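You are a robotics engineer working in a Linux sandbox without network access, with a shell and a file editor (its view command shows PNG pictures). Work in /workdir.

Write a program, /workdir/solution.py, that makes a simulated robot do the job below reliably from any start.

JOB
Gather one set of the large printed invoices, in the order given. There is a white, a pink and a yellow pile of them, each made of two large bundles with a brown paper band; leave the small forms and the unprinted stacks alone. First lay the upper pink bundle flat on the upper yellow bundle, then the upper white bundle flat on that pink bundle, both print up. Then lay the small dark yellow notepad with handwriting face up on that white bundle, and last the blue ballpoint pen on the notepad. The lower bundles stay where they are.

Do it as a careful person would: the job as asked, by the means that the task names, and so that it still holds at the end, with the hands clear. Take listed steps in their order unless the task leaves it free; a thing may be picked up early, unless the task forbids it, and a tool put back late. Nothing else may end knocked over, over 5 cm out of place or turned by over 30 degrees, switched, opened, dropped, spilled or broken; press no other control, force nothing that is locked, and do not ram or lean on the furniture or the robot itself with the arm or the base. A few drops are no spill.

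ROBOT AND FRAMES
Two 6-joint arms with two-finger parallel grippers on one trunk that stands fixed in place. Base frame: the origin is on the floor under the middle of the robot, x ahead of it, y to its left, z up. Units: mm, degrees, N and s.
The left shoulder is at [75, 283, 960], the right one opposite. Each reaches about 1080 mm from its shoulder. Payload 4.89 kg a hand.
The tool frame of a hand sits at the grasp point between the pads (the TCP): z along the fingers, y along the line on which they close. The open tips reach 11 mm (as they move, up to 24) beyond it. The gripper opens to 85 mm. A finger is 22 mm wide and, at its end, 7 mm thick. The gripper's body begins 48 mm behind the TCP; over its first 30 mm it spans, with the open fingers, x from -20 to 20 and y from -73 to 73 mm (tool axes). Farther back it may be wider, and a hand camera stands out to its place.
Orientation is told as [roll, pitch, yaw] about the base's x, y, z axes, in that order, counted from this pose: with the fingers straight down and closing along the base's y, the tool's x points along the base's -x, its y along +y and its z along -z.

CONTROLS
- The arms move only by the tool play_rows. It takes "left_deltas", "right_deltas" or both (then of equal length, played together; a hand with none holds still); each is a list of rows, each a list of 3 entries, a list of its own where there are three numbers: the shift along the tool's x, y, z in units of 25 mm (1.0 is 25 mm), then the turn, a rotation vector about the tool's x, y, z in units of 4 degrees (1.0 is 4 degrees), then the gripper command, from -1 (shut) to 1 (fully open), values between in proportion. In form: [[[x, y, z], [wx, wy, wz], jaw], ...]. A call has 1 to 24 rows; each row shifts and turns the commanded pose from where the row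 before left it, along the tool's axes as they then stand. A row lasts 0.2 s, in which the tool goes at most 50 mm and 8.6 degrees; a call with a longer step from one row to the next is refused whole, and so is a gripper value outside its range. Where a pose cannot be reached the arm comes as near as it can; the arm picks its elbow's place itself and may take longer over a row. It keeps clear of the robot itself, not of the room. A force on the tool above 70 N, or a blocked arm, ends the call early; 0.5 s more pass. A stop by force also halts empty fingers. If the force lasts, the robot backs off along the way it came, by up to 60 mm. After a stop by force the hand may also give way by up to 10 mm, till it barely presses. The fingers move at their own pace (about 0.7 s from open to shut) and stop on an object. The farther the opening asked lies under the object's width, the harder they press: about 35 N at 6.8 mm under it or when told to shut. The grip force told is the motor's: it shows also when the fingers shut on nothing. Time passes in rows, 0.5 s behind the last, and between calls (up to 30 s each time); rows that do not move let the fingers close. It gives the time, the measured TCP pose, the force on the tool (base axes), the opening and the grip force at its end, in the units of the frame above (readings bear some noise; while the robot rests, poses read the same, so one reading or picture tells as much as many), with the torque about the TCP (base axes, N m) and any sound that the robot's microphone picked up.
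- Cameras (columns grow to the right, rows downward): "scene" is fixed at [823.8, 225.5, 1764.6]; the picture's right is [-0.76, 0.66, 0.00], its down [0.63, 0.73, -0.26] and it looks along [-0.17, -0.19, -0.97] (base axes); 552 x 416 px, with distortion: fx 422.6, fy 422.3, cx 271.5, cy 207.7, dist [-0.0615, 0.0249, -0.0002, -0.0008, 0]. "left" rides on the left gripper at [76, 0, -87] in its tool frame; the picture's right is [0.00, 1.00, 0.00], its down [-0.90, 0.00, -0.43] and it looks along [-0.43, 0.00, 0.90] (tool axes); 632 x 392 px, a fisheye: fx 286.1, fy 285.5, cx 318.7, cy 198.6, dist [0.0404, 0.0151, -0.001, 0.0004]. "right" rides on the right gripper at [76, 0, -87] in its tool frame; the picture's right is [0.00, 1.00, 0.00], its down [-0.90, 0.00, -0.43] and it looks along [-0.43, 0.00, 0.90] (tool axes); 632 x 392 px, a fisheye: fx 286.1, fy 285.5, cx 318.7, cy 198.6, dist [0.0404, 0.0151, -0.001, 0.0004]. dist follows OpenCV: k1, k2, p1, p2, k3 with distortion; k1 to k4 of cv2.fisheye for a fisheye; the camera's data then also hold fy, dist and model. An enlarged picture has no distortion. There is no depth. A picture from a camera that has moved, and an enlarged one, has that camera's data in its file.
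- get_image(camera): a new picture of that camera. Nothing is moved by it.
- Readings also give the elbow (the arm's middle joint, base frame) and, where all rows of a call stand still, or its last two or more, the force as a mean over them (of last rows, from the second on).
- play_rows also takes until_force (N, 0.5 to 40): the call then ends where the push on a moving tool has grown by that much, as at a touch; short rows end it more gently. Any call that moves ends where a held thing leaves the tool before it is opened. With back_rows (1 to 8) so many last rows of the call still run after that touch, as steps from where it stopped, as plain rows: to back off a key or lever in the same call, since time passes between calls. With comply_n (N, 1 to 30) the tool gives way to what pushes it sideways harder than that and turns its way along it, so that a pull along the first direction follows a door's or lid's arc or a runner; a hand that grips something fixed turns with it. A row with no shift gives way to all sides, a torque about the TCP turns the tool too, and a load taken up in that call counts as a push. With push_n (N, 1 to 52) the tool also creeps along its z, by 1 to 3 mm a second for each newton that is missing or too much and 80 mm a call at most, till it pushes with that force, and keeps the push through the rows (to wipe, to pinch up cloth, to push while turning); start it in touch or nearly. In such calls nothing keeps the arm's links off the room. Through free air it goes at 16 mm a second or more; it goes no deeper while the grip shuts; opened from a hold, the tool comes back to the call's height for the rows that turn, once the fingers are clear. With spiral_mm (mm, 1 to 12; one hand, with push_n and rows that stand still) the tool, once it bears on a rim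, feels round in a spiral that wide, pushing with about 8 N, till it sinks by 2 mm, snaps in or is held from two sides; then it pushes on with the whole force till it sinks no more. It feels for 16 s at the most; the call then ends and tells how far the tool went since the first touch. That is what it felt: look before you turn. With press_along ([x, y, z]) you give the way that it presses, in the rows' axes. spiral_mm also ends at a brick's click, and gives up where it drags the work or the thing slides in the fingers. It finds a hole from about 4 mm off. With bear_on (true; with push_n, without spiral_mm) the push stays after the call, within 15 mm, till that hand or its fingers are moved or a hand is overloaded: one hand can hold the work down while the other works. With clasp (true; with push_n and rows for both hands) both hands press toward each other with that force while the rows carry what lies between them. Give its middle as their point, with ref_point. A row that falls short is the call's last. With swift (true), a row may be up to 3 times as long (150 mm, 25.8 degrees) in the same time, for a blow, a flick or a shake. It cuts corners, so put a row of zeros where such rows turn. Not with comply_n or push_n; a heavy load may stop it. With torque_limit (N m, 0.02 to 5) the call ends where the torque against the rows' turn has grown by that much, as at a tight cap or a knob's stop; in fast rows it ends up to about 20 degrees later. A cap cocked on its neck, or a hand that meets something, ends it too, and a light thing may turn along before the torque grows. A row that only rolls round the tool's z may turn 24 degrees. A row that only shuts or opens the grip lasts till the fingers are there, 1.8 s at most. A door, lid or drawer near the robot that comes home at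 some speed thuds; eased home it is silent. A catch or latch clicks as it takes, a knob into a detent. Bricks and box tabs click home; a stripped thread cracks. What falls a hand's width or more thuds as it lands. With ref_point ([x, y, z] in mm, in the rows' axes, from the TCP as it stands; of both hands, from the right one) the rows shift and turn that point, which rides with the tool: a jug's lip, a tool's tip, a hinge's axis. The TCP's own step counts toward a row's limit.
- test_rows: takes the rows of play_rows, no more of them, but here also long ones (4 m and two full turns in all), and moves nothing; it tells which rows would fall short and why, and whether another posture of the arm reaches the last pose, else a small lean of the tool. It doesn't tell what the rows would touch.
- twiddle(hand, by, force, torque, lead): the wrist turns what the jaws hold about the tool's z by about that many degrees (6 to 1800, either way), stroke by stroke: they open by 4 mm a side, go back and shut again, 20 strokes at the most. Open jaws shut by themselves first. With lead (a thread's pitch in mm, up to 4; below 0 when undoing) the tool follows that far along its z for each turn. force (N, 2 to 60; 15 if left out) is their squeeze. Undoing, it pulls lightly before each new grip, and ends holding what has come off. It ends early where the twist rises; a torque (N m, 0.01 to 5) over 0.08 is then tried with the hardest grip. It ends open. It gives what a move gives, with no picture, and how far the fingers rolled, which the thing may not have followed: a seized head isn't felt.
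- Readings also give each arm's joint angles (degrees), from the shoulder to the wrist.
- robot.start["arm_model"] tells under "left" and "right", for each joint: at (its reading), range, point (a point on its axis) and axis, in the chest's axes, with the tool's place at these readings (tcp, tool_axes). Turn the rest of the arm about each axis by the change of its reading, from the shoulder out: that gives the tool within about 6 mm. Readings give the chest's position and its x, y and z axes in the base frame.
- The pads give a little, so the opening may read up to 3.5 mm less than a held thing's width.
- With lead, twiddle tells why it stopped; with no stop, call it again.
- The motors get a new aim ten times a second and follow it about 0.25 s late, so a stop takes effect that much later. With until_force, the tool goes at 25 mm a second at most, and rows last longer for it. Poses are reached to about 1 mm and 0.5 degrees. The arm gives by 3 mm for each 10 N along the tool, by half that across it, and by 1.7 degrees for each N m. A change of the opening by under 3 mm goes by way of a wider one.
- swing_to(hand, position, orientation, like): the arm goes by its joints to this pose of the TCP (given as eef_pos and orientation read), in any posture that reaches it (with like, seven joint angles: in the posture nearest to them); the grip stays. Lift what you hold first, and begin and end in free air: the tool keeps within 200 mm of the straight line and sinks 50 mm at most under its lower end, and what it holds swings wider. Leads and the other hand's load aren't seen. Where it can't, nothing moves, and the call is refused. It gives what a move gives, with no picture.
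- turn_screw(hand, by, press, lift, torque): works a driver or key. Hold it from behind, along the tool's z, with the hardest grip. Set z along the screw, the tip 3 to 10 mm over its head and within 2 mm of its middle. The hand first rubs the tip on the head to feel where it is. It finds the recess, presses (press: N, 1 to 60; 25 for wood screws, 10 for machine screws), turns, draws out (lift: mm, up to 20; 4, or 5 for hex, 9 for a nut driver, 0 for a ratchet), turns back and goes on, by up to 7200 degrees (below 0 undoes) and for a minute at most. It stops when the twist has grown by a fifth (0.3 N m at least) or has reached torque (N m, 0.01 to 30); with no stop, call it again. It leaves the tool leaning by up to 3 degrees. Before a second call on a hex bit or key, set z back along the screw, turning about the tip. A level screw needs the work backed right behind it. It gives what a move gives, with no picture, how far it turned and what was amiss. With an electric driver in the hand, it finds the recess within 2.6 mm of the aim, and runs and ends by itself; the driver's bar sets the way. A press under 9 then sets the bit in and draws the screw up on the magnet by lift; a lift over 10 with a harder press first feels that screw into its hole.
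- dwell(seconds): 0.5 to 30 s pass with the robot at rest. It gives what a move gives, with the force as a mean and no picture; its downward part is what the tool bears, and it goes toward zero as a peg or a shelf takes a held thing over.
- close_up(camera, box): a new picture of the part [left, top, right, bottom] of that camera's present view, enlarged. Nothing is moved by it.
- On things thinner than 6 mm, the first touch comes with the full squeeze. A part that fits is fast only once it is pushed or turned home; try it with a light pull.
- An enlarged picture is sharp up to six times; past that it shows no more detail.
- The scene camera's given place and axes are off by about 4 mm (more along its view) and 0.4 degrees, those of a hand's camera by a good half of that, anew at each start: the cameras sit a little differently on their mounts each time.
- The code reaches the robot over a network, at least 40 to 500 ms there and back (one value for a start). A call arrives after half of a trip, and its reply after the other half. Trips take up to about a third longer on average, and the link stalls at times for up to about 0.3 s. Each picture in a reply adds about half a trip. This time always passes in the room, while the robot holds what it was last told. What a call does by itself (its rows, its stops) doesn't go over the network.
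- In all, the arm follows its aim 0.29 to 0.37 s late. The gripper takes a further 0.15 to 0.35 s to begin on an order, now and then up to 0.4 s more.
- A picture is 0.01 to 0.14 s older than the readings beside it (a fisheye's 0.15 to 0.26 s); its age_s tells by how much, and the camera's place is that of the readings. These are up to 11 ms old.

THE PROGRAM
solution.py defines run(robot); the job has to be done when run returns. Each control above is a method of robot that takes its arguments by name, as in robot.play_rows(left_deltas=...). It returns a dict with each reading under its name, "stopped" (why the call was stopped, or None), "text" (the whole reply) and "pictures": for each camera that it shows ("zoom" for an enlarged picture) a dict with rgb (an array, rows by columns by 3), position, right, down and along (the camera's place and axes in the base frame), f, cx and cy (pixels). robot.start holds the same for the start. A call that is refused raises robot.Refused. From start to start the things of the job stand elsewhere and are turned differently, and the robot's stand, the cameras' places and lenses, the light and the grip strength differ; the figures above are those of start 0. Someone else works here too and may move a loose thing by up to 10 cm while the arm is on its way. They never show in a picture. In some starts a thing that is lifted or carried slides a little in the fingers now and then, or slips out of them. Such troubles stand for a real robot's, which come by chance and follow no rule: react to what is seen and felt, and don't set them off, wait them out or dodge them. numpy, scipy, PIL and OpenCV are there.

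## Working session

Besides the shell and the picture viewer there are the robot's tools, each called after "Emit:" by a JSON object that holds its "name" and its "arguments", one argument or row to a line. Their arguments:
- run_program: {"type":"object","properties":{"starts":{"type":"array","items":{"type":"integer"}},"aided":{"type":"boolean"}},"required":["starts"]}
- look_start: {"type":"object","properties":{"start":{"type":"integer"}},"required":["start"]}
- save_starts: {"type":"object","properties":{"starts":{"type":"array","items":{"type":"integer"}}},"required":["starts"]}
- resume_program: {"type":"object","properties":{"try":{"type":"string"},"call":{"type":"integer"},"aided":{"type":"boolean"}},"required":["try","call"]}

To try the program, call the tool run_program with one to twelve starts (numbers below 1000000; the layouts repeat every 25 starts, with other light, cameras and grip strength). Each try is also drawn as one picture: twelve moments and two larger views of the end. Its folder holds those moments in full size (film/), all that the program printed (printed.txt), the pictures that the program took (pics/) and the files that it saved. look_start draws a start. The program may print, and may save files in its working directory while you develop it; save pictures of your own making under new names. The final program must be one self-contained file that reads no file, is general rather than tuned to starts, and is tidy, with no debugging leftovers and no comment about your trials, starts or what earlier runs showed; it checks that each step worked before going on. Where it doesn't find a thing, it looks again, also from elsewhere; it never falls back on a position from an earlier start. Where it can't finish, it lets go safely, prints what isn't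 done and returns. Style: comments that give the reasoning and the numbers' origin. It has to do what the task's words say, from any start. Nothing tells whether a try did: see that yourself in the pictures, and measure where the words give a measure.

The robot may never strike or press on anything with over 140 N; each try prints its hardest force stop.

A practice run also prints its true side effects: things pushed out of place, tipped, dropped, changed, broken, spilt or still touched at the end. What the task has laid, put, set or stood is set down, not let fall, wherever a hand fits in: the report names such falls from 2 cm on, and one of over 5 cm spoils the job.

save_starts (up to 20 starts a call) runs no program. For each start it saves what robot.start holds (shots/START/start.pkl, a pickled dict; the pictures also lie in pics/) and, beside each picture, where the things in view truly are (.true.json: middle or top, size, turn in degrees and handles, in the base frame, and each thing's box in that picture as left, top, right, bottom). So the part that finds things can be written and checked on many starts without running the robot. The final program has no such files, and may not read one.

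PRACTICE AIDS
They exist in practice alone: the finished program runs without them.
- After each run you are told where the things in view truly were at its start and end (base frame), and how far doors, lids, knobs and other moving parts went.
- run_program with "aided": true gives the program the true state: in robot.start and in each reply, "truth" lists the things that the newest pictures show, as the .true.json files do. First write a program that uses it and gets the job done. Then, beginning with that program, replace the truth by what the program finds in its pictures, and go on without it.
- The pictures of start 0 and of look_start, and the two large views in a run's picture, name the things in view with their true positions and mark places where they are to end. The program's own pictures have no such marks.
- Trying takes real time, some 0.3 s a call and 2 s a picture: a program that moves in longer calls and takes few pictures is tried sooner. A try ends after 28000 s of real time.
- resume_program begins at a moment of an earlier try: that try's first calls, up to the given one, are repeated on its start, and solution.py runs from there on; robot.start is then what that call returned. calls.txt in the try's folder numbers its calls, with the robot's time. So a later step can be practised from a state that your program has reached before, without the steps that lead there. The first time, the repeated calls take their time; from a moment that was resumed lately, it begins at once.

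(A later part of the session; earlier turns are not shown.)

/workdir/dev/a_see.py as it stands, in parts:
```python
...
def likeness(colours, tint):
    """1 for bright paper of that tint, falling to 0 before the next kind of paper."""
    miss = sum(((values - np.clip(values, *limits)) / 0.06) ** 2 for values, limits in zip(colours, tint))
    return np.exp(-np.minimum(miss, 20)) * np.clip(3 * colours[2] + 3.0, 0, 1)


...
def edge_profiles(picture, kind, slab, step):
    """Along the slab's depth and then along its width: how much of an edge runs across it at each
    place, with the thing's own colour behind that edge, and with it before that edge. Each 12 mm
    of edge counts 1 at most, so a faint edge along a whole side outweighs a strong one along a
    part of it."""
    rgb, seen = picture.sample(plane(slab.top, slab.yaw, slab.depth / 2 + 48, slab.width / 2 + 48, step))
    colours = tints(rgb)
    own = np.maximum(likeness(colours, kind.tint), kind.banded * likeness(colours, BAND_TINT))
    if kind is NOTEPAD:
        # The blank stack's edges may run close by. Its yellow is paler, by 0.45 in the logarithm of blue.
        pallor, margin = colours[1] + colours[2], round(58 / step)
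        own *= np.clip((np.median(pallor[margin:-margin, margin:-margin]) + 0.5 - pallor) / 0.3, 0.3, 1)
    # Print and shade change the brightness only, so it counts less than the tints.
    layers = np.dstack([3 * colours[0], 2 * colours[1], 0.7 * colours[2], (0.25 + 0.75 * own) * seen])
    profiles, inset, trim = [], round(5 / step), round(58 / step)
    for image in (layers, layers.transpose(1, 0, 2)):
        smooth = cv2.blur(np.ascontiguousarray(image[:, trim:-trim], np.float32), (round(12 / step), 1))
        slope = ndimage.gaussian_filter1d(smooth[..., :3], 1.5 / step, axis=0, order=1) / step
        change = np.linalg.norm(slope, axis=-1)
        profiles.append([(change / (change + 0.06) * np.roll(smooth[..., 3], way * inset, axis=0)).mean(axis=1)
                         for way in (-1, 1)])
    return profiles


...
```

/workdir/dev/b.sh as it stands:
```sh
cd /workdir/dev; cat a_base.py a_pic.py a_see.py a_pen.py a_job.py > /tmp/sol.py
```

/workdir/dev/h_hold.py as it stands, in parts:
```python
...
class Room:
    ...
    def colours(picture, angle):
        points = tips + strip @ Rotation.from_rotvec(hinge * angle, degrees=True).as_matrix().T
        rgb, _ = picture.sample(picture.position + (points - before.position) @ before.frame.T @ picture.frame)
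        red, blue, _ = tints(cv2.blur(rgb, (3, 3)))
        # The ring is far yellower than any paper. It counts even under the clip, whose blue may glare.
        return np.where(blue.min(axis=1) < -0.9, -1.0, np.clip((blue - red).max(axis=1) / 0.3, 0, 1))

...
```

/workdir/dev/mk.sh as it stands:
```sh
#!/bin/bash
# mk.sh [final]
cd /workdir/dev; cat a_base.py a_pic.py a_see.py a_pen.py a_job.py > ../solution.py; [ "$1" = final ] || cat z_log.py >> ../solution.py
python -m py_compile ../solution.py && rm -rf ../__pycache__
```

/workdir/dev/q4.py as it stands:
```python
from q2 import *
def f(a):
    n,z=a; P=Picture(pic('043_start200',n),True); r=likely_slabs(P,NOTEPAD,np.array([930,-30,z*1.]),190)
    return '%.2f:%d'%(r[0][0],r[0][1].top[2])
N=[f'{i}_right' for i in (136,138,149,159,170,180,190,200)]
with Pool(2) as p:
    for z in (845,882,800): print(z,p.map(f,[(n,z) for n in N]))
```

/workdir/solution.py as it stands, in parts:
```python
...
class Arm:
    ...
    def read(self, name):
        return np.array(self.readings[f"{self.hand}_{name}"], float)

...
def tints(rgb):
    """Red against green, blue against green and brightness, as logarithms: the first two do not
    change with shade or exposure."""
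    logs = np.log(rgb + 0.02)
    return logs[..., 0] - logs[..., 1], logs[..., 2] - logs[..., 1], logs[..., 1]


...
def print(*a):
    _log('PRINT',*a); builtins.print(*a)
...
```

Emit:
{"name": "run_program", "arguments": {
  "starts": [38,1086,1021,1069,1089,1017,1061,1040]
}}

```text
start 38: the program ran to its end; ended at 469 s after 182 calls; force stops 0; side effects: none; picture: runs/047_start38/film.png
truly, at the start (base frame, mm): banded pink invoice bundle 01257 middle [696.0, 63.0, 777.0], turned -89.0 degrees; banded yellow invoice bundle 01257 middle [688.0, -213.0, 777.0], turned -96.0 degrees; banded white invoice bundle 01257 middle [702.0, 291.0, 778.0], turned -90.0 degrees; yellow notepad middle [925.0, 101.0, 842.0], turned -90.0 degrees; blue ballpoint pen middle [873.0, 212.0, 766.0], turned -106.0 degrees; banded yellow invoice bundle 01401 middle [689.0, -212.0, 766.0], turned -96.0 degrees; banded white invoice bundle 01401 middle [700.0, 290.0, 766.0], turned -90.0 degrees; face-down pink sheet 01248 middle [712.0, -474.0, 793.0], its own corners [[563.0, -568.0, 793.0], [583.0, -353.0, 793.0], [861.0, -380.0, 793.0], [840.0, -595.0, 793.0]], 100% lying open; gathered invoice stack middle [705.0, -468.0, 784.0], turned -96.0 degrees; gathered invoice stack middle [698.0, -462.0, 768.0], turned -97.0 degrees; banded pink invoice bundle 01401 middle [698.0, 64.0, 766.0], turned -89.0 degrees; face-down yellow sheet 01249 middle [716.0, -497.0, 794.0], its own corners [[556.0, -571.0, 794.0], [604.0, -361.0, 793.0], [876.0, -423.0, 793.0], [827.0, -634.0, 792.0]], 100% lying open; face-down pink sheet 01249 middle [703.0, -503.0, 794.0], its own corners [[543.0, -577.0, 794.0], [591.0, -367.0, 794.0], [863.0, -429.0, 794.0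], [814.0, -640.0, 792.0]], 100% lying open; face-down white sheet 01249 middle [718.0, -530.0, 793.0], its own corners [[563.0, -615.0, 793.0], [597.0, -402.0, 793.0], [873.0, -445.0, 793.0], [839.0, -659.0, 791.0]], 100% lying open
truly, at the end (base frame, mm): banded pink invoice bundle 01257 middle [690.0, -214.0, 788.0], turned -96.0 degrees; banded yellow invoice bundle 01257 middle [689.0, -213.0, 777.0], turned -95.0 degrees; banded white invoice bundle 01257 middle [688.0, -215.0, 800.0], turned -97.0 degrees; yellow notepad middle [690.0, -218.0, 809.0], turned -97.0 degrees; blue ballpoint pen middle [687.0, -217.0, 817.0], turned -97.0 degrees; black rag middle [610.0, -778.0, 772.0], its own corners [[541.0, -825.0, 763.0], [681.0, -821.0, 764.0], [672.0, -730.0, 761.0], [537.0, -739.0, 757.0]], 66% lying open; banded white invoice bundle 01401 middle [700.0, 290.0, 766.0], turned -90.0 degrees; blank white slip stack middle [672.0, -659.0, 776.0], turned -98.0 degrees; red rag middle [578.0, -883.0, 770.0], its own corners [[564.0, -812.0, 762.0], [569.0, -954.0, 762.0], [598.0, -949.0, 765.0], [597.0, -817.0, 766.0]], 68% lying open; topmost face-down pink sheet 01250 middle [721.0, -570.0, 794.0], its own corners [[559.0, -641.0, 793.0], [612.0, -432.0, 795.0], [882.0, -499.0, 794.0], [830.0, -709.0, 790.0]], 100% lying open; face-down yellow sheet 01250 middle [720.0, -569.0, 794.0], its own corners [[559.0, -640.0, 793.0], [611.0, -431.0, 795.0], [882.0, -498.0, 794.0], [830.0, -708.0, 790.0]], 100% lying open; face-down white sheet 01250 middle [720.0, -568.0, 794.0], its own corners [[558.0, -639.0, 793.0], [611.0, -430.0, 794.0], [881.0, -497.0, 793.0], [829.0, -707.0, 789.0]], 100% lying open; face-down white sheet 01249 middle [718.0, -530.0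, 793.0], its own corners [[563.0, -615.0, 793.0], [597.0, -402.0, 793.0], [873.0, -445.0, 793.0], [839.0, -659.0, 791.0]], 100% lying open; face-down pink sheet 01249 middle [703.0, -503.0, 794.0], its own corners [[543.0, -577.0, 794.0], [591.0, -367.0, 794.0], [863.0, -429.0, 794.0], [814.0, -640.0, 792.0]], 100% lying open; paper clip middle [723.0, -790.0, 761.0], turned -150.0 degrees; flowered rag middle [652.0, -897.0, 759.0], its own corners [[613.0, -813.0, 767.0], [608.0, -946.0, 707.0], [685.0, -944.0, 698.0], [686.0, -813.0, 763.0]], 55% lying open
The set is gathered.

start 1086: the program ran to its end; ended at 513 s after 223 calls; force stops 0; side effects: none; picture: runs/047_start1086/film.png
truly, at the start (base frame, mm): banded pink invoice bundle 01257 middle [746.0, 13.0, 777.0], turned -89.0 degrees; banded yellow invoice bundle 01257 middle [738.0, -263.0, 777.0], turned -96.0 degrees; banded white invoice bundle 01257 middle [752.0, 241.0, 778.0], turned -90.0 degrees; yellow notepad middle [975.0, 51.0, 842.0], turned -90.0 degrees; blue ballpoint pen middle [923.0, 162.0, 766.0], turned -106.0 degrees; banded yellow invoice bundle 01401 middle [739.0, -262.0, 766.0], turned -96.0 degrees; banded white invoice bundle 01401 middle [750.0, 240.0, 766.0], turned -90.0 degrees; banded pink invoice bundle 01401 middle [748.0, 14.0, 766.0], turned -89.0 degrees; gathered invoice stack middle [755.0, -518.0, 784.0], turned -96.0 degrees; face-down pink sheet 01248 middle [762.0, -524.0, 793.0], its own corners [[613.0, -618.0, 793.0], [633.0, -403.0, 793.0], [911.0, -430.0, 793.0], [890.0, -645.0, 793.0]], 100% lying open; gathered invoice stack middle [748.0, -512.0, 768.0], turned -97.0 degrees; face-down yellow sheet 01249 middle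 [766.0, -547.0, 794.0], its own corners [[606.0, -621.0, 794.0], [654.0, -411.0, 793.0], [926.0, -473.0, 793.0], [877.0, -684.0, 792.0]], 100% lying open; face-down pink sheet 01249 middle [753.0, -553.0, 794.0], its own corners [[593.0, -627.0, 794.0], [641.0, -417.0, 794.0], [913.0, -479.0, 794.0], [864.0, -690.0, 792.0]], 100% lying open; face-down white sheet 01249 middle [768.0, -580.0, 793.0], its own corners [[613.0, -665.0, 793.0], [647.0, -452.0, 793.0], [923.0, -495.0, 793.0], [889.0, -709.0, 791.0]], 100% lying open
truly, at the end (base frame, mm): banded pink invoice bundle 01257 middle [740.0, -263.0, 788.0], turned -95.0 degrees; banded yellow invoice bundle 01257 middle [739.0, -263.0, 777.0], turned -95.0 degrees; banded white invoice bundle 01257 middle [740.0, -262.0, 800.0], turned -95.0 degrees; yellow notepad middle [731.0, -260.0, 809.0], turned -98.0 degrees; blue ballpoint pen middle [731.0, -259.0, 817.0], turned 82.0 degrees; black rag middle [660.0, -828.0, 772.0], its own corners [[590.0, -875.0, 763.0], [731.0, -871.0, 764.0], [722.0, -780.0, 761.0], [587.0, -789.0, 757.0]], 66% lying open; banded white invoice bundle 01401 middle [750.0, 240.0, 766.0], turned -90.0 degrees; blank white slip stack middle [722.0, -709.0, 776.0], turned -98.0 degrees; topmost face-down pink sheet 01250 middle [771.0, -620.0, 794.0], its own corners [[609.0, -691.0, 793.0], [662.0, -482.0, 795.0], [932.0, -549.0, 794.0], [880.0, -759.0, 790.0]], 100% lying open; face-down yellow sheet 01250 middle [770.0, -619.0, 794.0], its own corners [[609.0, -690.0, 793.0], [661.0, -481.0, 795.0], [932.0, -548.0, 794.0], [880.0, -758.0, 790.0]], 100% lying open; face-down white sheet 01250 middle [770.0, -618.0, 794.0], its own corners [[608.0, -689.0, 793.0], [661.0, -480.0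, 794.0], [931.0, -547.0, 793.0], [879.0, -757.0, 789.0]], 100% lying open; red rag middle [628.0, -933.0, 770.0], its own corners [[614.0, -862.0, 762.0], [619.0, -1004.0, 762.0], [648.0, -999.0, 765.0], [646.0, -867.0, 766.0]], 68% lying open; face-down pink sheet 01249 middle [753.0, -553.0, 794.0], its own corners [[593.0, -627.0, 794.0], [641.0, -417.0, 794.0], [913.0, -479.0, 794.0], [864.0, -690.0, 792.0]], 100% lying open; face-down white sheet 01249 middle [768.0, -580.0, 793.0], its own corners [[613.0, -665.0, 793.0], [647.0, -452.0, 793.0], [923.0, -495.0, 793.0], [889.0, -709.0, 791.0]], 100% lying open
The set is gathered.

start 1021: the program ran to its end; ended at 477 s after 202 calls; force stops 0; side effects: none; picture: runs/047_start1021/film.png
truly, at the start (base frame, mm): banded pink invoice bundle 01257 middle [696.0, 13.0, 777.0], turned -89.0 degrees; banded yellow invoice bundle 01257 middle [688.0, -263.0, 777.0], turned -96.0 degrees; banded white invoice bundle 01257 middle [702.0, 241.0, 778.0], turned -90.0 degrees; yellow notepad middle [925.0, 51.0, 842.0], turned -90.0 degrees; blue ballpoint pen middle [873.0, 162.0, 766.0], turned -106.0 degrees; banded yellow invoice bundle 01401 middle [689.0, -262.0, 766.0], turned -96.0 degrees; banded white invoice bundle 01401 middle [700.0, 240.0, 766.0], turned -90.0 degrees; banded pink invoice bundle 01401 middle [698.0, 14.0, 766.0], turned -89.0 degrees; face-down pink sheet 01248 middle [712.0, -524.0, 793.0], its own corners [[563.0, -618.0, 793.0], [583.0, -403.0, 793.0], [861.0, -430.0, 793.0], [840.0, -645.0, 793.0]], 100% lying open; gathered invoice stack middle [705.0, -518.0, 784.0], turned -96.0 degrees; gathered invoice stack middle [698.0, -512.0, 768.0],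 turned -97.0 degrees; face-down yellow sheet 01249 middle [716.0, -547.0, 794.0], its own corners [[556.0, -621.0, 794.0], [604.0, -411.0, 793.0], [876.0, -473.0, 793.0], [827.0, -684.0, 792.0]], 100% lying open; face-down pink sheet 01249 middle [703.0, -553.0, 794.0], its own corners [[543.0, -627.0, 794.0], [591.0, -417.0, 794.0], [863.0, -479.0, 794.0], [814.0, -690.0, 792.0]], 100% lying open; face-down white sheet 01249 middle [718.0, -580.0, 793.0], its own corners [[563.0, -665.0, 793.0], [597.0, -452.0, 793.0], [873.0, -495.0, 793.0], [839.0, -709.0, 791.0]], 100% lying open
truly, at the end (base frame, mm): banded pink invoice bundle 01257 middle [689.0, -262.0, 788.0], turned -95.0 degrees; banded yellow invoice bundle 01257 middle [689.0, -263.0, 777.0], turned -95.0 degrees; banded white invoice bundle 01257 middle [690.0, -262.0, 800.0], turned -95.0 degrees; yellow notepad middle [694.0, -263.0, 809.0], turned -95.0 degrees; blue ballpoint pen middle [696.0, -267.0, 817.0], turned -95.0 degrees; blank white slip stack middle [672.0, -709.0, 776.0], turned -98.0 degrees; black rag middle [610.0, -828.0, 772.0], its own corners [[540.0, -875.0, 763.0], [681.0, -871.0, 764.0], [672.0, -780.0, 761.0], [537.0, -789.0, 757.0]], 66% lying open; banded white invoice bundle 01401 middle [700.0, 240.0, 766.0], turned -90.0 degrees; topmost face-down pink sheet 01250 middle [721.0, -620.0, 794.0], its own corners [[559.0, -691.0, 793.0], [612.0, -482.0, 795.0], [882.0, -549.0, 794.0], [830.0, -759.0, 790.0]], 100% lying open; face-down yellow sheet 01250 middle [720.0, -619.0, 794.0], its own corners [[559.0, -690.0, 793.0], [611.0, -481.0, 795.0], [882.0, -548.0, 794.0], [830.0, -758.0, 790.0]], 100% lying open; face-down white sheet 01250 middle [720.0, -618.0,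 794.0], its own corners [[558.0, -689.0, 793.0], [611.0, -480.0, 794.0], [881.0, -547.0, 793.0], [829.0, -757.0, 789.0]], 100% lying open; face-down pink sheet 01249 middle [703.0, -553.0, 794.0], its own corners [[543.0, -627.0, 794.0], [591.0, -417.0, 794.0], [863.0, -479.0, 794.0], [814.0, -690.0, 792.0]], 100% lying open; face-down white sheet 01249 middle [718.0, -580.0, 793.0], its own corners [[563.0, -665.0, 793.0], [597.0, -452.0, 793.0], [873.0, -495.0, 793.0], [839.0, -709.0, 791.0]], 100% lying open; face-down yellow sheet 01249 middle [716.0, -547.0, 794.0], its own corners [[556.0, -621.0, 794.0], [604.0, -411.0, 793.0], [876.0, -473.0, 793.0], [827.0, -684.0, 792.0]], 100% lying open; red rag middle [578.0, -933.0, 770.0], its own corners [[564.0, -862.0, 762.0], [569.0, -1004.0, 762.0], [598.0, -999.0, 765.0], [596.0, -867.0, 766.0]], 68% lying open; face-down pink sheet 01248 middle [712.0, -524.0, 793.0], its own corners [[563.0, -618.0, 793.0], [583.0, -403.0, 793.0], [861.0, -430.0, 793.0], [840.0, -645.0, 793.0]], 100% lying open
The set is gathered.

start 1069: the program ran to its end; ended at 425 s after 190 calls; force stops 0; side effects: none; picture: runs/047_start1069/film.png
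truly, at the start (base frame, mm): banded pink invoice bundle 01257 middle [696.0, 13.0, 777.0], turned -88.0 degrees; banded yellow invoice bundle 01257 middle [688.0, -263.0, 777.0], turned -95.0 degrees; banded white invoice bundle 01257 middle [702.0, 241.0, 778.0], turned -90.0 degrees; yellow notepad middle [925.0, 51.0, 842.0], turned -90.0 degrees; blue ballpoint pen middle [873.0, 163.0, 766.0], turned -105.0 degrees; banded white invoice bundle 01401 middle [700.0, 240.0, 766.0], turned -90.0 degrees; banded yellow invoice bundle 01401 middle [689.0, -262.0, 766.0], turned -96.0 degrees; banded pink invoice bundle 01401 middle [697.0, 14.0, 766.0], turned -88.0 degrees
truly, at the end (base frame, mm): banded pink invoice bundle 01257 middle [690.0, -263.0, 788.0], turned -95.0 degrees; banded yellow invoice bundle 01257 middle [689.0, -263.0, 777.0], turned -95.0 degrees; banded white invoice bundle 01257 middle [691.0, -262.0, 800.0], turned -95.0 degrees; yellow notepad middle [694.0, -262.0, 809.0], turned -95.0 degrees; blue ballpoint pen middle [689.0, -262.0, 817.0], turned -95.0 degrees; blank white slip stack middle [672.0, -709.0, 776.0], turned -98.0 degrees; black rag middle [610.0, -828.0, 772.0], its own corners [[541.0, -875.0, 763.0], [681.0, -870.0, 764.0], [672.0, -780.0, 761.0], [537.0, -789.0, 757.0]], 66% lying open; banded white invoice bundle 01401 middle [700.0, 240.0, 766.0], turned -90.0 degrees; topmost face-down pink sheet 01250 middle [721.0, -620.0, 794.0], its own corners [[560.0, -691.0, 793.0], [612.0, -481.0, 795.0], [882.0, -549.0, 794.0], [830.0, -758.0, 790.0]], 100% lying open; face-down yellow sheet 01250 middle [721.0, -619.0, 794.0], its own corners [[559.0, -690.0, 793.0], [611.0, -480.0, 795.0], [882.0, -548.0, 794.0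], [830.0, -757.0, 790.0]], 100% lying open; face-down white sheet 01250 middle [720.0, -618.0, 794.0], its own corners [[559.0, -689.0, 793.0], [611.0, -479.0, 794.0], [881.0, -547.0, 793.0], [829.0, -756.0, 789.0]], 100% lying open; face-down pink sheet 01249 middle [703.0, -553.0, 794.0], its own corners [[543.0, -627.0, 794.0], [591.0, -416.0, 794.0], [863.0, -479.0, 794.0], [815.0, -690.0, 792.0]], 100% lying open; face-down white sheet 01249 middle [718.0, -580.0, 793.0], its own corners [[563.0, -665.0, 793.0], [597.0, -452.0, 793.0], [873.0, -495.0, 793.0], [839.0, -708.0, 791.0]], 100% lying open; face-down yellow sheet 01249 middle [716.0, -547.0, 794.0], its own corners [[556.0, -621.0, 794.0], [604.0, -410.0, 793.0], [876.0, -473.0, 793.0], [828.0, -684.0, 792.0]], 100% lying open; red rag middle [578.0, -933.0, 770.0], its own corners [[564.0, -862.0, 762.0], [570.0, -1004.0, 762.0], [599.0, -999.0, 765.0], [597.0, -867.0, 766.0]], 68% lying open; face-down pink sheet 01248 middle [712.0, -524.0, 793.0], its own corners [[563.0, -618.0, 793.0], [583.0, -403.0, 793.0], [861.0, -430.0, 793.0], [841.0, -645.0, 793.0]], 100% lying open
The set is gathered.

start 1089: the program ran to its end; ended at 482 s after 202 calls; force stops 0; side effects: none; picture: runs/047_start1089/film.png
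truly, at the start (base frame, mm): banded pink invoice bundle 01257 middle [696.0, 13.0, 777.0], turned -89.0 degrees; banded yellow invoice bundle 01257 middle [688.0, -263.0, 777.0], turned -96.0 degrees; banded white invoice bundle 01257 middle [702.0, 241.0, 778.0], turned -90.0 degrees; yellow notepad middle [925.0, 51.0, 842.0], turned -90.0 degrees; blue ballpoint pen middle [873.0, 162.0, 766.0], turned -106.0 degrees; banded yellow invoice bundle 01401 middle [689.0, -262.0, 766.0], turned -96.0 degrees; banded white invoice bundle 01401 middle [700.0, 240.0, 766.0], turned -90.0 degrees; gathered invoice stack middle [705.0, -518.0, 784.0], turned -96.0 degrees; face-down pink sheet 01248 middle [712.0, -524.0, 793.0], its own corners [[563.0, -618.0, 793.0], [583.0, -403.0, 793.0], [861.0, -430.0, 793.0], [840.0, -645.0, 793.0]], 100% lying open; gathered invoice stack middle [698.0, -512.0, 768.0], turned -97.0 degrees; banded pink invoice bundle 01401 middle [698.0, 14.0, 766.0], turned -89.0 degrees; face-down yellow sheet 01249 middle [716.0, -547.0, 794.0], its own corners [[556.0, -621.0, 794.0], [604.0, -411.0, 793.0], [876.0, -473.0, 793.0], [827.0, -684.0, 792.0]], 100% lying open; face-down pink sheet 01249 middle [703.0, -553.0, 794.0], its own corners [[543.0, -627.0, 794.0], [591.0, -417.0, 794.0], [863.0, -479.0, 794.0], [814.0, -690.0, 792.0]], 100% lying open; face-down white sheet 01249 middle [718.0, -580.0, 793.0], its own corners [[563.0, -665.0, 793.0], [597.0, -452.0, 793.0], [873.0, -495.0, 793.0], [839.0, -709.0, 791.0]], 100% lying open
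truly, at the end (base frame, mm): banded pink invoice bundle 01257 middle [689.0, -262.0, 788.0], turned -96.0 degrees; banded yellow invoice bundle 01257 middle [689.0, -263.0, 777.0], turned -95.0 degrees; banded white invoice bundle 01257 middle [690.0, -260.0, 800.0], turned -96.0 degrees; yellow notepad middle [692.0, -260.0, 809.0], turned -96.0 degrees; blue ballpoint pen middle [691.0, -258.0, 817.0], turned -96.0 degrees; blank white slip stack middle [672.0, -709.0, 776.0], turned -98.0 degrees; black rag middle [610.0, -828.0, 772.0], its own corners [[540.0, -875.0, 763.0], [681.0, -871.0, 764.0], [672.0, -780.0, 761.0], [537.0, -789.0, 757.0]], 66% lying open; banded white invoice bundle 01401 middle [700.0, 240.0, 766.0], turned -90.0 degrees; topmost face-down pink sheet 01250 middle [721.0, -620.0, 794.0], its own corners [[559.0, -691.0, 793.0], [612.0, -482.0, 795.0], [882.0, -549.0, 794.0], [830.0, -759.0, 790.0]], 100% lying open; face-down yellow sheet 01250 middle [720.0, -619.0, 794.0], its own corners [[559.0, -690.0, 793.0], [611.0, -481.0, 795.0], [882.0, -548.0, 794.0], [830.0, -758.0, 790.0]], 100% lying open; face-down white sheet 01250 middle [720.0, -618.0, 794.0], its own corners [[558.0, -689.0, 793.0], [611.0, -480.0, 794.0], [881.0, -547.0, 793.0], [829.0, -757.0, 789.0]], 100% lying open; face-down pink sheet 01249 middle [703.0, -553.0, 794.0], its own corners [[543.0, -627.0, 794.0], [591.0, -417.0, 794.0], [863.0, -479.0, 794.0], [814.0, -690.0, 792.0]], 100% lying open; face-down white sheet 01249 middle [718.0, -580.0, 793.0], its own corners [[563.0, -665.0, 793.0], [597.0, -452.0, 793.0], [873.0, -495.0, 793.0], [839.0, -709.0, 791.0]], 100% lying open; face-down yellow sheet 01249 middle [716.0, -547.0, 794.0], its own corners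 [[556.0, -621.0, 794.0], [604.0, -411.0, 793.0], [876.0, -473.0, 793.0], [827.0, -684.0, 792.0]], 100% lying open; red rag middle [578.0, -933.0, 770.0], its own corners [[564.0, -862.0, 762.0], [569.0, -1004.0, 762.0], [598.0, -999.0, 765.0], [596.0, -867.0, 766.0]], 68% lying open; face-down pink sheet 01248 middle [712.0, -524.0, 793.0], its own corners [[563.0, -618.0, 793.0], [583.0, -403.0, 793.0], [861.0, -430.0, 793.0], [840.0, -645.0, 793.0]], 100% lying open
The set is gathered.

start 1017: the program ran to its end; ended at 490 s after 202 calls; force stops 0; side effects: none; picture: runs/047_start1017/film.png
truly, at the start (base frame, mm): banded pink invoice bundle 01257 middle [696.0, -37.0, 777.0], turned -89.0 degrees; banded yellow invoice bundle 01257 middle [688.0, -313.0, 777.0], turned -96.0 degrees; banded white invoice bundle 01257 middle [702.0, 191.0, 778.0], turned -90.0 degrees; yellow notepad middle [925.0, 1.0, 842.0], turned -90.0 degrees; blue ballpoint pen middle [873.0, 112.0, 766.0], turned -106.0 degrees; banded white invoice bundle 01401 middle [700.0, 190.0, 766.0], turned -90.0 degrees; banded yellow invoice bundle 01401 middle [689.0, -312.0, 766.0], turned -96.0 degrees; banded pink invoice bundle 01401 middle [697.0, -36.0, 766.0], turned -89.0 degrees; small clear cup middle [922.0, 212.0, 778.0], turned -90.0 degrees
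truly, at the end (base frame, mm): banded pink invoice bundle 01257 middle [689.0, -312.0, 788.0], turned -96.0 degrees; banded yellow invoice bundle 01257 middle [689.0, -313.0, 777.0], turned -95.0 degrees; banded white invoice bundle 01257 middle [688.0, -311.0, 800.0], turned -96.0 degrees; yellow notepad middle [681.0, -311.0, 809.0], turned -95.0 degrees; blue ballpoint pen middle [678.0, -314.0, 817.0], turned -95.0 degrees; blank white slip stack middle [672.0, -759.0, 776.0], turned -98.0 degrees; topmost face-down pink sheet 01250 middle [721.0, -670.0, 794.0], its own corners [[559.0, -741.0, 793.0], [612.0, -532.0, 795.0], [882.0, -599.0, 794.0], [830.0, -809.0, 790.0]], 100% lying open; face-down yellow sheet 01250 middle [720.0, -669.0, 794.0], its own corners [[559.0, -740.0, 793.0], [611.0, -531.0, 795.0], [882.0, -598.0, 794.0], [830.0, -808.0, 790.0]], 100% lying open; face-down pink sheet 01249 middle [703.0, -603.0, 794.0], its own corners [[543.0, -677.0, 794.0], [591.0, -467.0, 794.0], [863.0, -529.0, 794.0], [814.0, -740.0, 792.0]], 100% lying open; face-down white sheet 01250 middle [720.0, -668.0, 794.0], its own corners [[558.0, -739.0, 793.0], [611.0, -530.0, 794.0], [881.0, -597.0, 793.0], [829.0, -807.0, 789.0]], 100% lying open; face-down white sheet 01249 middle [718.0, -630.0, 793.0], its own corners [[563.0, -715.0, 793.0], [597.0, -502.0, 793.0], [873.0, -545.0, 793.0], [839.0, -759.0, 791.0]], 100% lying open; black rag middle [610.0, -878.0, 772.0], its own corners [[540.0, -925.0, 763.0], [681.0, -921.0, 764.0], [672.0, -830.0, 761.0], [537.0, -839.0, 757.0]], 66% lying open; face-down yellow sheet 01249 middle [716.0, -597.0, 794.0], its own corners [[556.0, -671.0, 794.0], [604.0, -461.0, 793.0], [876.0, -523.0, 793.0], [827.0, -734.0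, 792.0]], 100% lying open; face-down pink sheet 01248 middle [712.0, -574.0, 793.0], its own corners [[563.0, -668.0, 793.0], [583.0, -453.0, 793.0], [861.0, -480.0, 793.0], [840.0, -695.0, 793.0]], 100% lying open; banded white invoice bundle 01401 middle [700.0, 190.0, 766.0], turned -90.0 degrees; gathered invoice stack middle [705.0, -568.0, 784.0], turned -96.0 degrees
The set is gathered.

start 1061: the program ran to its end; ended at 549 s after 232 calls; force stops 0; side effects: none; picture: runs/047_start1061/film.png
truly, at the start (base frame, mm): banded pink invoice bundle 01257 middle [746.0, 13.0, 777.0], turned -89.0 degrees; banded yellow invoice bundle 01257 middle [738.0, -263.0, 777.0], turned -96.0 degrees; banded white invoice bundle 01257 middle [752.0, 241.0, 778.0], turned -90.0 degrees; yellow notepad middle [975.0, 51.0, 842.0], turned -90.0 degrees; blue ballpoint pen middle [923.0, 162.0, 766.0], turned -106.0 degrees; banded white invoice bundle 01401 middle [750.0, 240.0, 766.0], turned -90.0 degrees; banded yellow invoice bundle 01401 middle [739.0, -262.0, 766.0], turned -96.0 degrees; banded pink invoice bundle 01401 middle [748.0, 14.0, 766.0], turned -89.0 degrees
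truly, at the end (base frame, mm): banded pink invoice bundle 01257 middle [740.0, -263.0, 788.0], turned -95.0 degrees; banded yellow invoice bundle 01257 middle [739.0, -263.0, 777.0], turned -95.0 degrees; banded white invoice bundle 01257 middle [738.0, -261.0, 800.0], turned -94.0 degrees; yellow notepad middle [728.0, -262.0, 809.0], turned -94.0 degrees; blue ballpoint pen middle [732.0, -262.0, 817.0], turned 86.0 degrees; black rag middle [660.0, -828.0, 772.0], its own corners [[590.0, -875.0, 763.0], [731.0, -871.0, 764.0], [722.0, -780.0, 761.0], [587.0, -789.0, 757.0]], 66% lying open; banded white invoice bundle 01401 middle [750.0, 240.0, 766.0], turned -90.0 degrees; blank white slip stack middle [722.0, -709.0, 776.0], turned -98.0 degrees; topmost face-down pink sheet 01250 middle [771.0, -620.0, 794.0], its own corners [[609.0, -691.0, 793.0], [662.0, -482.0, 795.0], [932.0, -549.0, 794.0], [880.0, -759.0, 790.0]], 100% lying open; face-down yellow sheet 01250 middle [770.0, -619.0, 794.0], its own corners [[609.0, -690.0, 793.0], [661.0, -481.0, 795.0], [932.0, -548.0, 794.0], [880.0, -758.0, 790.0]], 100% lying open; face-down white sheet 01250 middle [770.0, -618.0, 794.0], its own corners [[608.0, -689.0, 793.0], [661.0, -480.0, 794.0], [931.0, -547.0, 793.0], [879.0, -757.0, 789.0]], 100% lying open; red rag middle [628.0, -933.0, 770.0], its own corners [[614.0, -862.0, 762.0], [619.0, -1004.0, 762.0], [648.0, -999.0, 765.0], [646.0, -867.0, 766.0]], 68% lying open; face-down pink sheet 01249 middle [753.0, -553.0, 794.0], its own corners [[593.0, -627.0, 794.0], [641.0, -417.0, 794.0], [913.0, -479.0, 794.0], [864.0, -690.0, 792.0]], 100% lying open; face-down white sheet 01249 middle [768.0, -580.0, 793.0], its own corners [[613.0, -665.0, 793.0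], [647.0, -452.0, 793.0], [923.0, -495.0, 793.0], [889.0, -709.0, 791.0]], 100% lying open; face-down yellow sheet 01249 middle [766.0, -547.0, 794.0], its own corners [[606.0, -621.0, 794.0], [654.0, -411.0, 793.0], [926.0, -473.0, 793.0], [877.0, -684.0, 792.0]], 100% lying open
The set is gathered.

start 1040: the program ran to its end; ended at 462 s after 186 calls; force stops 0; side effects: none; picture: runs/047_start1040/film.png
truly, at the start (base frame, mm): banded pink invoice bundle 01257 middle [746.0, 63.0, 777.0], turned -89.0 degrees; banded yellow invoice bundle 01257 middle [738.0, -213.0, 777.0], turned -96.0 degrees; banded white invoice bundle 01257 middle [752.0, 291.0, 778.0], turned -90.0 degrees; yellow notepad middle [975.0, 101.0, 842.0], turned -90.0 degrees; blue ballpoint pen middle [923.0, 212.0, 766.0], turned -106.0 degrees; banded white invoice bundle 01401 middle [750.0, 290.0, 766.0], turned -90.0 degrees; banded yellow invoice bundle 01401 middle [739.0, -212.0, 766.0], turned -96.0 degrees; banded pink invoice bundle 01401 middle [748.0, 64.0, 766.0], turned -89.0 degrees
truly, at the end (base frame, mm): banded pink invoice bundle 01257 middle [738.0, -212.0, 788.0], turned -96.0 degrees; banded yellow invoice bundle 01257 middle [739.0, -213.0, 777.0], turned -95.0 degrees; banded white invoice bundle 01257 middle [737.0, -212.0, 800.0], turned -96.0 degrees; yellow notepad middle [727.0, -211.0, 809.0], turned -95.0 degrees; blue ballpoint pen middle [731.0, -207.0, 817.0], turned -95.0 degrees; black rag middle [660.0, -778.0, 772.0], its own corners [[591.0, -825.0, 763.0], [731.0, -821.0, 764.0], [722.0, -730.0, 761.0], [587.0, -739.0, 757.0]], 66% lying open; banded white invoice bundle 01401 middle [750.0, 290.0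, 766.0], turned -90.0 degrees; blank white slip stack middle [722.0, -659.0, 776.0], turned -98.0 degrees; red rag middle [628.0, -883.0, 770.0], its own corners [[614.0, -812.0, 762.0], [619.0, -954.0, 762.0], [648.0, -949.0, 765.0], [647.0, -817.0, 766.0]], 68% lying open; topmost face-down pink sheet 01250 middle [771.0, -570.0, 794.0], its own corners [[609.0, -641.0, 793.0], [662.0, -432.0, 795.0], [932.0, -499.0, 794.0], [880.0, -709.0, 790.0]], 100% lying open; face-down yellow sheet 01250 middle [770.0, -569.0, 794.0], its own corners [[609.0, -640.0, 793.0], [661.0, -431.0, 795.0], [932.0, -498.0, 794.0], [880.0, -708.0, 790.0]], 100% lying open; face-down white sheet 01250 middle [770.0, -568.0, 794.0], its own corners [[608.0, -639.0, 793.0], [661.0, -430.0, 794.0], [931.0, -497.0, 793.0], [879.0, -707.0, 789.0]], 100% lying open
The set is gathered.
```

```bash
cd /workdir && for r in runs/047_*; do echo "== $r moved:$(grep -c 'has_moved True' $r/log.txt) none:$(grep 'spot' $r/log.txt | grep -c 'None') tipping:$(grep tipping $r/log.txt | awk '{printf "%s ",$3}')"; grep 'spot.*None' $r/log.txt | cut -c1-80; awk '/inspect_pen/{f=1} f' $r/log.txt | grep 'inspect_pen\|plan_pen\|!!\|STOPPED' | sed 's/(S([^)]*))//' | cut -c1-75; done
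```

```text
== runs/047_start1017 moved:1 none:0 tipping:0 0 
382 inspect_pen  -> S([874.  113.5 765.7] 74.0) h888 
430 inspect_pen  -> S([870.2 135.2 765.7] 74.0) h888 
430 plan_pen G(c0.47 gap12 [875.8 154.6 786.5] al16 tilt-10 lean0) ([ 683.3
== runs/047_start1021 moved:1 none:0 tipping:0 0 
374 inspect_pen  -> S([872.8 163.1 765.8] 74.0) h888 
420 inspect_pen  -> S([878.  182.1 765.8] 74.0) h888 
420 plan_pen G(c0.41 gap12 [882.5 197.8 787.4] al8 tilt-20 lean0) ([ 697.1 
== runs/047_start1040 moved:0 none:0 tipping:0 0 
355 inspect_pen  -> S([923.5 213.7 765.8] 74.0) h888 
403 inspect_pen  -> S([921.2 236.2 765.8] 73.0) h888 
403 plan_pen G(c0.74 gap11 [926.5 253.6 786. ] al16 tilt-5 lean0) ([ 732.8 
== runs/047_start1061 moved:4 none:0 tipping:0 3 
400 inspect_pen  -> S([922.8 162.4 765.8] 74.0) h888 
446 inspect_pen  -> S([928.9 181.3 765.8] 74.0) h888 
492 inspect_pen  -> S([930.4 222.6 765.8] 73.7) h888 
492 plan_pen G(c1.20 gap6 [930.3 222.3 787.3] al-8 tilt-20 lean0) ([ 735.4 
== runs/047_start1069 moved:0 none:0 tipping:0 0 
329 inspect_pen  -> S([872.7 165.6 765.8] 74.7) h888 
372 inspect_pen  -> S([878.2 184.5 765.8] 75.0) h888 
372 plan_pen G(c0.38 gap18 [883.5 204.  786.6] al16 tilt-10 lean0) ([ 691.7
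== runs/047_start1086 moved:1 none:0 tipping:0 3 
411 inspect_pen  -> S([924.1 163.2 765.6] 74.3) h888 
457 inspect_pen  -> S([921.9 226.7 765.6] 74.0) h888 
457 plan_pen G(c0.63 gap9 [922.4 228.4 786.9] al-8 tilt-15 lean0) ([ 733.9 
== runs/047_start1089 moved:1 none:0 tipping:0 0 
377 inspect_pen  -> S([873.3 161.7 765.7] 74.0) h888 
423 inspect_pen  -> S([870.1 183.  765.7] 74.0) h888 
423 plan_pen G(c0.41 gap10 [874.6 198.7 787.3] al8 tilt-20 lean0) ([ 691.4 
== runs/047_start38 moved:0 none:0 tipping:0 0 
359 inspect_pen  -> S([873.1 213.6 765.7] 74.0) h888 
409 inspect_pen  -> S([878.1 232.3 765.7] 74.0) h888 
409 plan_pen G(c0.42 gap18 [883.7 251.8 786.6] al16 tilt-10 lean0) ([ 689.4
```

```bash
cd /workdir/dev && python - <<'E'
s=open('a_see.py').read()
for a,b in (('''    colours = tints(rgb)
    own = np.maximum(likeness(colours, kind.tint), kind.banded''','''    colours, inset, trim = tints(rgb), round(5 / step), round(58 / step)
    own = np.maximum(likeness(colours, kind.tint), kind.banded'''),
("pallor, margin = colours[1] + colours[2], round(58 / step)","pallor = colours[1] + colours[2]"),
("pallor[margin:-margin, margin:-margin]","pallor[trim:-trim, trim:-trim]"),
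("    profiles, inset, trim = [], round(5 / step), round(58 / step)\n","    profiles = []\n")):
    assert s.count(a)==1,a; s=s.replace(a,b)
open('a_see.py','w').write(s)
E
sh b.sh && python q4.py && ./mk.sh final && cp ../solution.py final_v3.py && cd .. && wc -l solution.py && awk 'length>120' solution.py; grep -n -i 'open(\|truth\|debug\|trial\|\bruns\?\b\|start [0-9]\|layout\|TODO\|pickle\|import ' solution.py; python - <<'E'
import ast
src=open('/workdir/solution.py').read(); t=ast.parse(src)
names=[n.id for n in ast.walk(t) if isinstance(n,ast.Name) and isinstance(n.ctx,ast.Load)]+[n.attr for n in ast.walk(t) if isinstance(n,ast.Attribute) and isinstance(n.ctx,ast.Load)]
defs={n.name for n in ast.walk(t) if isinstance(n,(ast.FunctionDef,ast.ClassDef))}|{n.id for n in ast.walk(t) if isinstance(n,ast.Name) and isinstance(n.ctx,ast.Store)}|{n.attr for n in ast.walk(t) if isinstance(n,ast.Attribute) and isinstance(n.ctx,ast.Store)}
print('unused:',sorted(d for d in defs if d not in names))
E
```

```text
845 ['0.52:846', '0.56:848', '0.56:848', '0.57:850', '0.56:848', '0.56:848', '0.57:849', '0.55:848']
882 ['0.48:847', '0.52:849', '0.53:849', '0.56:849', '0.53:850', '0.53:849', '0.55:849', '0.53:850']
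800 ['0.45:846', '0.47:847', '0.48:846', '0.49:847', '0.47:848', '0.49:846', '0.49:849', '0.47:848']
1294 solution.py
10:from dataclasses import dataclass, replace
11:from itertools import product
13:import cv2
14:import numpy as np
15:from scipy import ndimage
16:from scipy.spatial.transform import Rotation
337:    """A level grid of points round a centre; its first index runs along the yaw."""
364:# 30 mm wide and its middle lies 19 mm off the bundle's. Each range runs from the paper's full
438:    """Along the slab's depth and then along its width: how much of an edge runs across it at each
446:        # The blank stack's edges may run close by. Its yellow is paler, by 0.45 in the logarithm of blue.
547:    pale blue barrel runs from -52 to 19 mm, a yellow ring to 41 and the deep blue end to 68.
1281:def run(robot):
unused: ['_', '__init__', 'run']
```

Emit:
{"name": "run_program", "arguments": {
  "starts": [225,226,252,228,229,230,231,257,233,234,235,237]
}}

```text
start 225: the program ran to its end; ended at 446 s after 202 calls; force stops 0; side effects: none; picture: runs/048_start225/film.png
truly, at the start (base frame, mm): banded pink invoice bundle 01257 middle [696.0, 13.0, 777.0], turned -89.0 degrees; banded yellow invoice bundle 01257 middle [688.0, -263.0, 777.0], turned -96.0 degrees; banded white invoice bundle 01257 middle [702.0, 241.0, 778.0], turned -90.0 degrees; yellow notepad middle [925.0, 51.0, 842.0], turned -90.0 degrees; blue ballpoint pen middle [877.0, 245.0, 766.0], turned -85.0 degrees; banded yellow invoice bundle 01401 middle [689.0, -262.0, 766.0], turned -96.0 degrees; banded white invoice bundle 01401 middle [700.0, 240.0, 766.0], turned -90.0 degrees; face-down pink sheet 01248 middle [712.0, -524.0, 793.0], its own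 corners [[563.0, -618.0, 793.0], [583.0, -403.0, 793.0], [861.0, -430.0, 793.0], [840.0, -645.0, 793.0]], 100% lying open; gathered invoice stack middle [705.0, -518.0, 784.0], turned -96.0 degrees; gathered invoice stack middle [698.0, -512.0, 768.0], turned -97.0 degrees; face-down yellow sheet 01249 middle [716.0, -547.0, 794.0], its own corners [[556.0, -621.0, 794.0], [604.0, -411.0, 793.0], [876.0, -473.0, 793.0], [827.0, -684.0, 792.0]], 100% lying open; face-down pink sheet 01249 middle [703.0, -553.0, 794.0], its own corners [[543.0, -627.0, 794.0], [591.0, -417.0, 794.0], [863.0, -479.0, 794.0], [814.0, -690.0, 792.0]], 100% lying open; face-down white sheet 01249 middle [718.0, -580.0, 793.0], its own corners [[563.0, -665.0, 793.0], [597.0, -452.0, 793.0], [873.0, -495.0, 793.0], [839.0, -709.0, 791.0]], 100% lying open; small clear cup middle [922.0, 262.0, 778.0], turned -90.0 degrees; banded pink invoice bundle 01401 middle [698.0, 14.0, 766.0], turned -89.0 degrees; face-down white sheet 01250 middle [720.0, -618.0, 794.0], its own corners [[558.0, -689.0, 793.0], [611.0, -480.0, 794.0], [881.0, -547.0, 793.0], [829.0, -757.0, 789.0]], 100% lying open
truly, at the end (base frame, mm): banded pink invoice bundle 01257 middle [690.0, -262.0, 788.0], turned -95.0 degrees; banded yellow invoice bundle 01257 middle [689.0, -263.0, 777.0], turned -95.0 degrees; banded white invoice bundle 01257 middle [691.0, -261.0, 800.0], turned -96.0 degrees; yellow notepad middle [692.0, -261.0, 809.0], turned -96.0 degrees; blue ballpoint pen middle [691.0, -265.0, 817.0], turned -95.0 degrees; banded yellow invoice bundle 01401 middle [689.0, -262.0, 766.0], turned -95.0 degrees; face-down pink sheet 01248 middle [712.0, -524.0, 793.0], its own corners [[563.0, -618.0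, 793.0], [583.0, -403.0, 793.0], [861.0, -430.0, 793.0], [840.0, -645.0, 793.0]], 100% lying open; gathered invoice stack middle [705.0, -518.0, 784.0], turned -96.0 degrees; face-down pink sheet 01249 middle [703.0, -553.0, 794.0], its own corners [[543.0, -627.0, 794.0], [591.0, -417.0, 794.0], [863.0, -479.0, 794.0], [814.0, -690.0, 792.0]], 100% lying open; gathered invoice stack middle [698.0, -512.0, 768.0], turned -97.0 degrees; face-down yellow sheet 01249 middle [716.0, -547.0, 794.0], its own corners [[556.0, -621.0, 794.0], [604.0, -411.0, 793.0], [876.0, -473.0, 793.0], [827.0, -684.0, 792.0]], 100% lying open; face-down white sheet 01249 middle [718.0, -580.0, 793.0], its own corners [[563.0, -665.0, 793.0], [597.0, -452.0, 793.0], [873.0, -495.0, 793.0], [839.0, -709.0, 791.0]], 100% lying open; face-down white sheet 01250 middle [720.0, -618.0, 794.0], its own corners [[558.0, -689.0, 793.0], [611.0, -480.0, 794.0], [881.0, -547.0, 793.0], [829.0, -757.0, 789.0]], 100% lying open; face-down yellow sheet 01250 middle [720.0, -619.0, 794.0], its own corners [[559.0, -690.0, 793.0], [611.0, -481.0, 795.0], [882.0, -548.0, 794.0], [830.0, -758.0, 790.0]], 100% lying open; topmost face-down pink sheet 01250 middle [721.0, -620.0, 794.0], its own corners [[559.0, -691.0, 793.0], [612.0, -482.0, 795.0], [882.0, -549.0, 794.0], [830.0, -759.0, 790.0]], 100% lying open
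the left hand did not get to [ 693. -247.  848.] (stopped in row 7 (left hand): the held thing left the tool; the commanded pose is now the measured one)
The set is gathered.

start 226: the program ran to its end; ended at 618 s after 257 calls; force stops 0; side effects: none; picture: runs/048_start226/film.png
truly, at the start (base frame, mm): banded pink invoice bundle 01257 middle [696.0, 13.0, 777.0], turned -89.0 degrees; banded yellow invoice bundle 01257 middle [688.0, -263.0, 777.0], turned -96.0 degrees; banded white invoice bundle 01257 middle [702.0, 241.0, 778.0], turned -90.0 degrees; yellow notepad middle [925.0, 51.0, 842.0], turned -90.0 degrees; blue ballpoint pen middle [935.0, 219.0, 766.0], turned -2.0 degrees; banded white invoice bundle 01401 middle [700.0, 240.0, 766.0], turned -90.0 degrees; banded yellow invoice bundle 01401 middle [689.0, -262.0, 766.0], turned -96.0 degrees; small clear cup middle [922.0, 262.0, 778.0], turned -90.0 degrees; banded pink invoice bundle 01401 middle [698.0, 14.0, 766.0], turned -89.0 degrees; green rag middle [1006.0, 430.0, 776.0], its own corners [[907.0, 569.0, 763.0], [915.0, 296.0, 761.0], [1113.0, 316.0, 761.0], [1106.0, 559.0, 761.0]], 56% lying open; top small yellow form 01301 middle [935.0, 640.0, 773.0], its own corners [[828.0, 568.0, 773.0], [1044.0, 572.0, 773.0], [1042.0, 712.0, 773.0], [826.0, 708.0, 773.0]], 100% lying open; small yellow form 01302 middle [935.0, 640.0, 773.0], its own corners [[828.0, 568.0, 772.0], [1044.0, 572.0, 773.0], [1042.0, 712.0, 773.0], [826.0, 708.0, 772.0]], 100% lying open; banded small yellow form stack middle [935.0, 640.0, 766.0], turned 1.0 degrees; grey rag middle [1032.0, 381.0, 762.0], its own corners [[950.0, 438.0, 761.0], [969.0, 303.0, 761.0], [1119.0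, 325.0, 762.0], [1091.0, 461.0, 761.0]], 92% lying open
truly, at the end (base frame, mm): banded pink invoice bundle 01257 middle [689.0, -263.0, 788.0], turned -96.0 degrees; banded yellow invoice bundle 01257 middle [689.0, -263.0, 777.0], turned -95.0 degrees; banded white invoice bundle 01257 middle [689.0, -262.0, 800.0], turned -96.0 degrees; yellow notepad middle [692.0, -262.0, 809.0], turned -96.0 degrees; blue ballpoint pen middle [691.0, -261.0, 817.0], turned 84.0 degrees; banded yellow invoice bundle 01401 middle [689.0, -262.0, 766.0], turned -95.0 degrees; face-down pink sheet 01248 middle [712.0, -524.0, 793.0], its own corners [[563.0, -618.0, 793.0], [583.0, -403.0, 793.0], [861.0, -430.0, 793.0], [840.0, -645.0, 793.0]], 100% lying open; gathered invoice stack middle [705.0, -518.0, 784.0], turned -96.0 degrees; face-down pink sheet 01249 middle [703.0, -553.0, 794.0], its own corners [[543.0, -627.0, 794.0], [591.0, -417.0, 794.0], [863.0, -479.0, 794.0], [814.0, -690.0, 792.0]], 100% lying open; gathered invoice stack middle [698.0, -512.0, 768.0], turned -97.0 degrees; face-down yellow sheet 01249 middle [716.0, -547.0, 794.0], its own corners [[556.0, -621.0, 794.0], [604.0, -411.0, 793.0], [876.0, -473.0, 793.0], [827.0, -684.0, 792.0]], 100% lying open; face-down white sheet 01249 middle [718.0, -580.0, 793.0], its own corners [[563.0, -665.0, 793.0], [597.0, -452.0, 793.0], [873.0, -495.0, 793.0], [839.0, -709.0, 791.0]], 100% lying open; face-down white sheet 01250 middle [720.0, -618.0, 794.0], its own corners [[558.0, -689.0, 793.0], [611.0, -480.0, 794.0], [881.0, -547.0, 793.0], [829.0, -757.0, 789.0]], 100% lying open; face-down yellow sheet 01250 middle [720.0, -619.0, 794.0], its own corners [[559.0, -690.0, 793.0], [611.0, -481.0, 795.0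], [882.0, -548.0, 794.0], [830.0, -758.0, 790.0]], 100% lying open; topmost face-down pink sheet 01250 middle [721.0, -620.0, 794.0], its own corners [[559.0, -691.0, 793.0], [612.0, -482.0, 795.0], [882.0, -549.0, 794.0], [830.0, -759.0, 790.0]], 100% lying open
the pen is not in the hand
the left hand did not get to [719.  -9. 888.] (stopped in row 17 (left hand): the held thing left the tool; the commanded pose is now the measured one)
The set is gathered.

start 252: the program ran to its end; ended at 608 s after 239 calls; force stops 0; side effects: none; picture: runs/048_start252/film.png
truly, at the start (base frame, mm): banded pink invoice bundle 01257 middle [646.0, -37.0, 777.0], turned -89.0 degrees; banded yellow invoice bundle 01257 middle [638.0, -313.0, 777.0], turned -96.0 degrees; banded white invoice bundle 01257 middle [652.0, 191.0, 778.0], turned -90.0 degrees; yellow notepad middle [875.0, 1.0, 842.0], turned -90.0 degrees; blue ballpoint pen middle [879.0, 136.0, 766.0], turned 1.0 degrees; banded white invoice bundle 01401 middle [650.0, 190.0, 766.0], turned -90.0 degrees; small clear cup middle [872.0, 212.0, 778.0], turned -90.0 degrees; banded yellow invoice bundle 01401 middle [639.0, -312.0, 766.0], turned -96.0 degrees; banded pink invoice bundle 01401 middle [647.0, -36.0, 766.0], turned -89.0 degrees; green rag middle [956.0, 380.0, 776.0], its own corners [[857.0, 519.0, 763.0], [865.0, 246.0, 761.0], [1063.0, 266.0, 761.0], [1056.0, 509.0, 761.0]], 56% lying open; grey rag middle [982.0, 331.0, 762.0], its own corners [[900.0, 388.0, 761.0], [919.0, 253.0, 761.0], [1069.0, 275.0, 762.0], [1041.0, 411.0, 761.0]], 92% lying open
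truly, at the end (base frame, mm): banded pink invoice bundle 01257 middle [639.0, -312.0, 788.0], turned -96.0 degrees; banded yellow invoice bundle 01257 middle [639.0, -313.0, 777.0], turned -95.0 degrees; banded white invoice bundle 01257 middle [639.0, -312.0, 800.0], turned -96.0 degrees; yellow notepad middle [631.0, -312.0, 809.0], turned -93.0 degrees; blue ballpoint pen middle [632.0, -311.0, 816.0], turned -104.0 degrees; blank white slip stack middle [622.0, -759.0, 776.0], turned -98.0 degrees; topmost face-down pink sheet 01250 middle [671.0, -670.0, 794.0], its own corners [[509.0, -741.0, 793.0], [562.0, -532.0, 795.0], [832.0, -599.0, 794.0], [780.0, -809.0, 790.0]], 100% lying open; face-down yellow sheet 01250 middle [670.0, -669.0, 794.0], its own corners [[509.0, -740.0, 793.0], [561.0, -531.0, 795.0], [832.0, -598.0, 794.0], [780.0, -808.0, 790.0]], 100% lying open; face-down white sheet 01250 middle [670.0, -668.0, 794.0], its own corners [[508.0, -739.0, 793.0], [561.0, -530.0, 794.0], [831.0, -597.0, 793.0], [779.0, -807.0, 789.0]], 100% lying open; face-down pink sheet 01249 middle [653.0, -603.0, 794.0], its own corners [[493.0, -677.0, 794.0], [541.0, -467.0, 794.0], [813.0, -529.0, 794.0], [764.0, -740.0, 792.0]], 100% lying open; face-down white sheet 01249 middle [668.0, -630.0, 793.0], its own corners [[513.0, -715.0, 793.0], [547.0, -502.0, 793.0], [823.0, -545.0, 793.0], [789.0, -759.0, 791.0]], 100% lying open; face-down yellow sheet 01249 middle [666.0, -597.0, 794.0], its own corners [[506.0, -671.0, 794.0], [554.0, -461.0, 793.0], [826.0, -523.0, 793.0], [777.0, -734.0, 792.0]], 100% lying open; face-down pink sheet 01248 middle [662.0, -574.0, 793.0], its own corners [[513.0, -668.0, 793.0], [533.0, -453.0, 793.0], [811.0, -480.0,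 793.0], [790.0, -695.0, 793.0]], 100% lying open; gathered invoice stack middle [655.0, -568.0, 784.0], turned -96.0 degrees; black rag middle [560.0, -878.0, 772.0], its own corners [[490.0, -925.0, 763.0], [631.0, -921.0, 764.0], [622.0, -830.0, 761.0], [487.0, -839.0, 757.0]], 66% lying open; banded white invoice bundle 01401 middle [650.0, 190.0, 766.0], turned -90.0 degrees
The set is gathered.

start 228: the program ran to its end; ended at 485 s after 210 calls; force stops 0; side effects: none; picture: runs/048_start228/film.png
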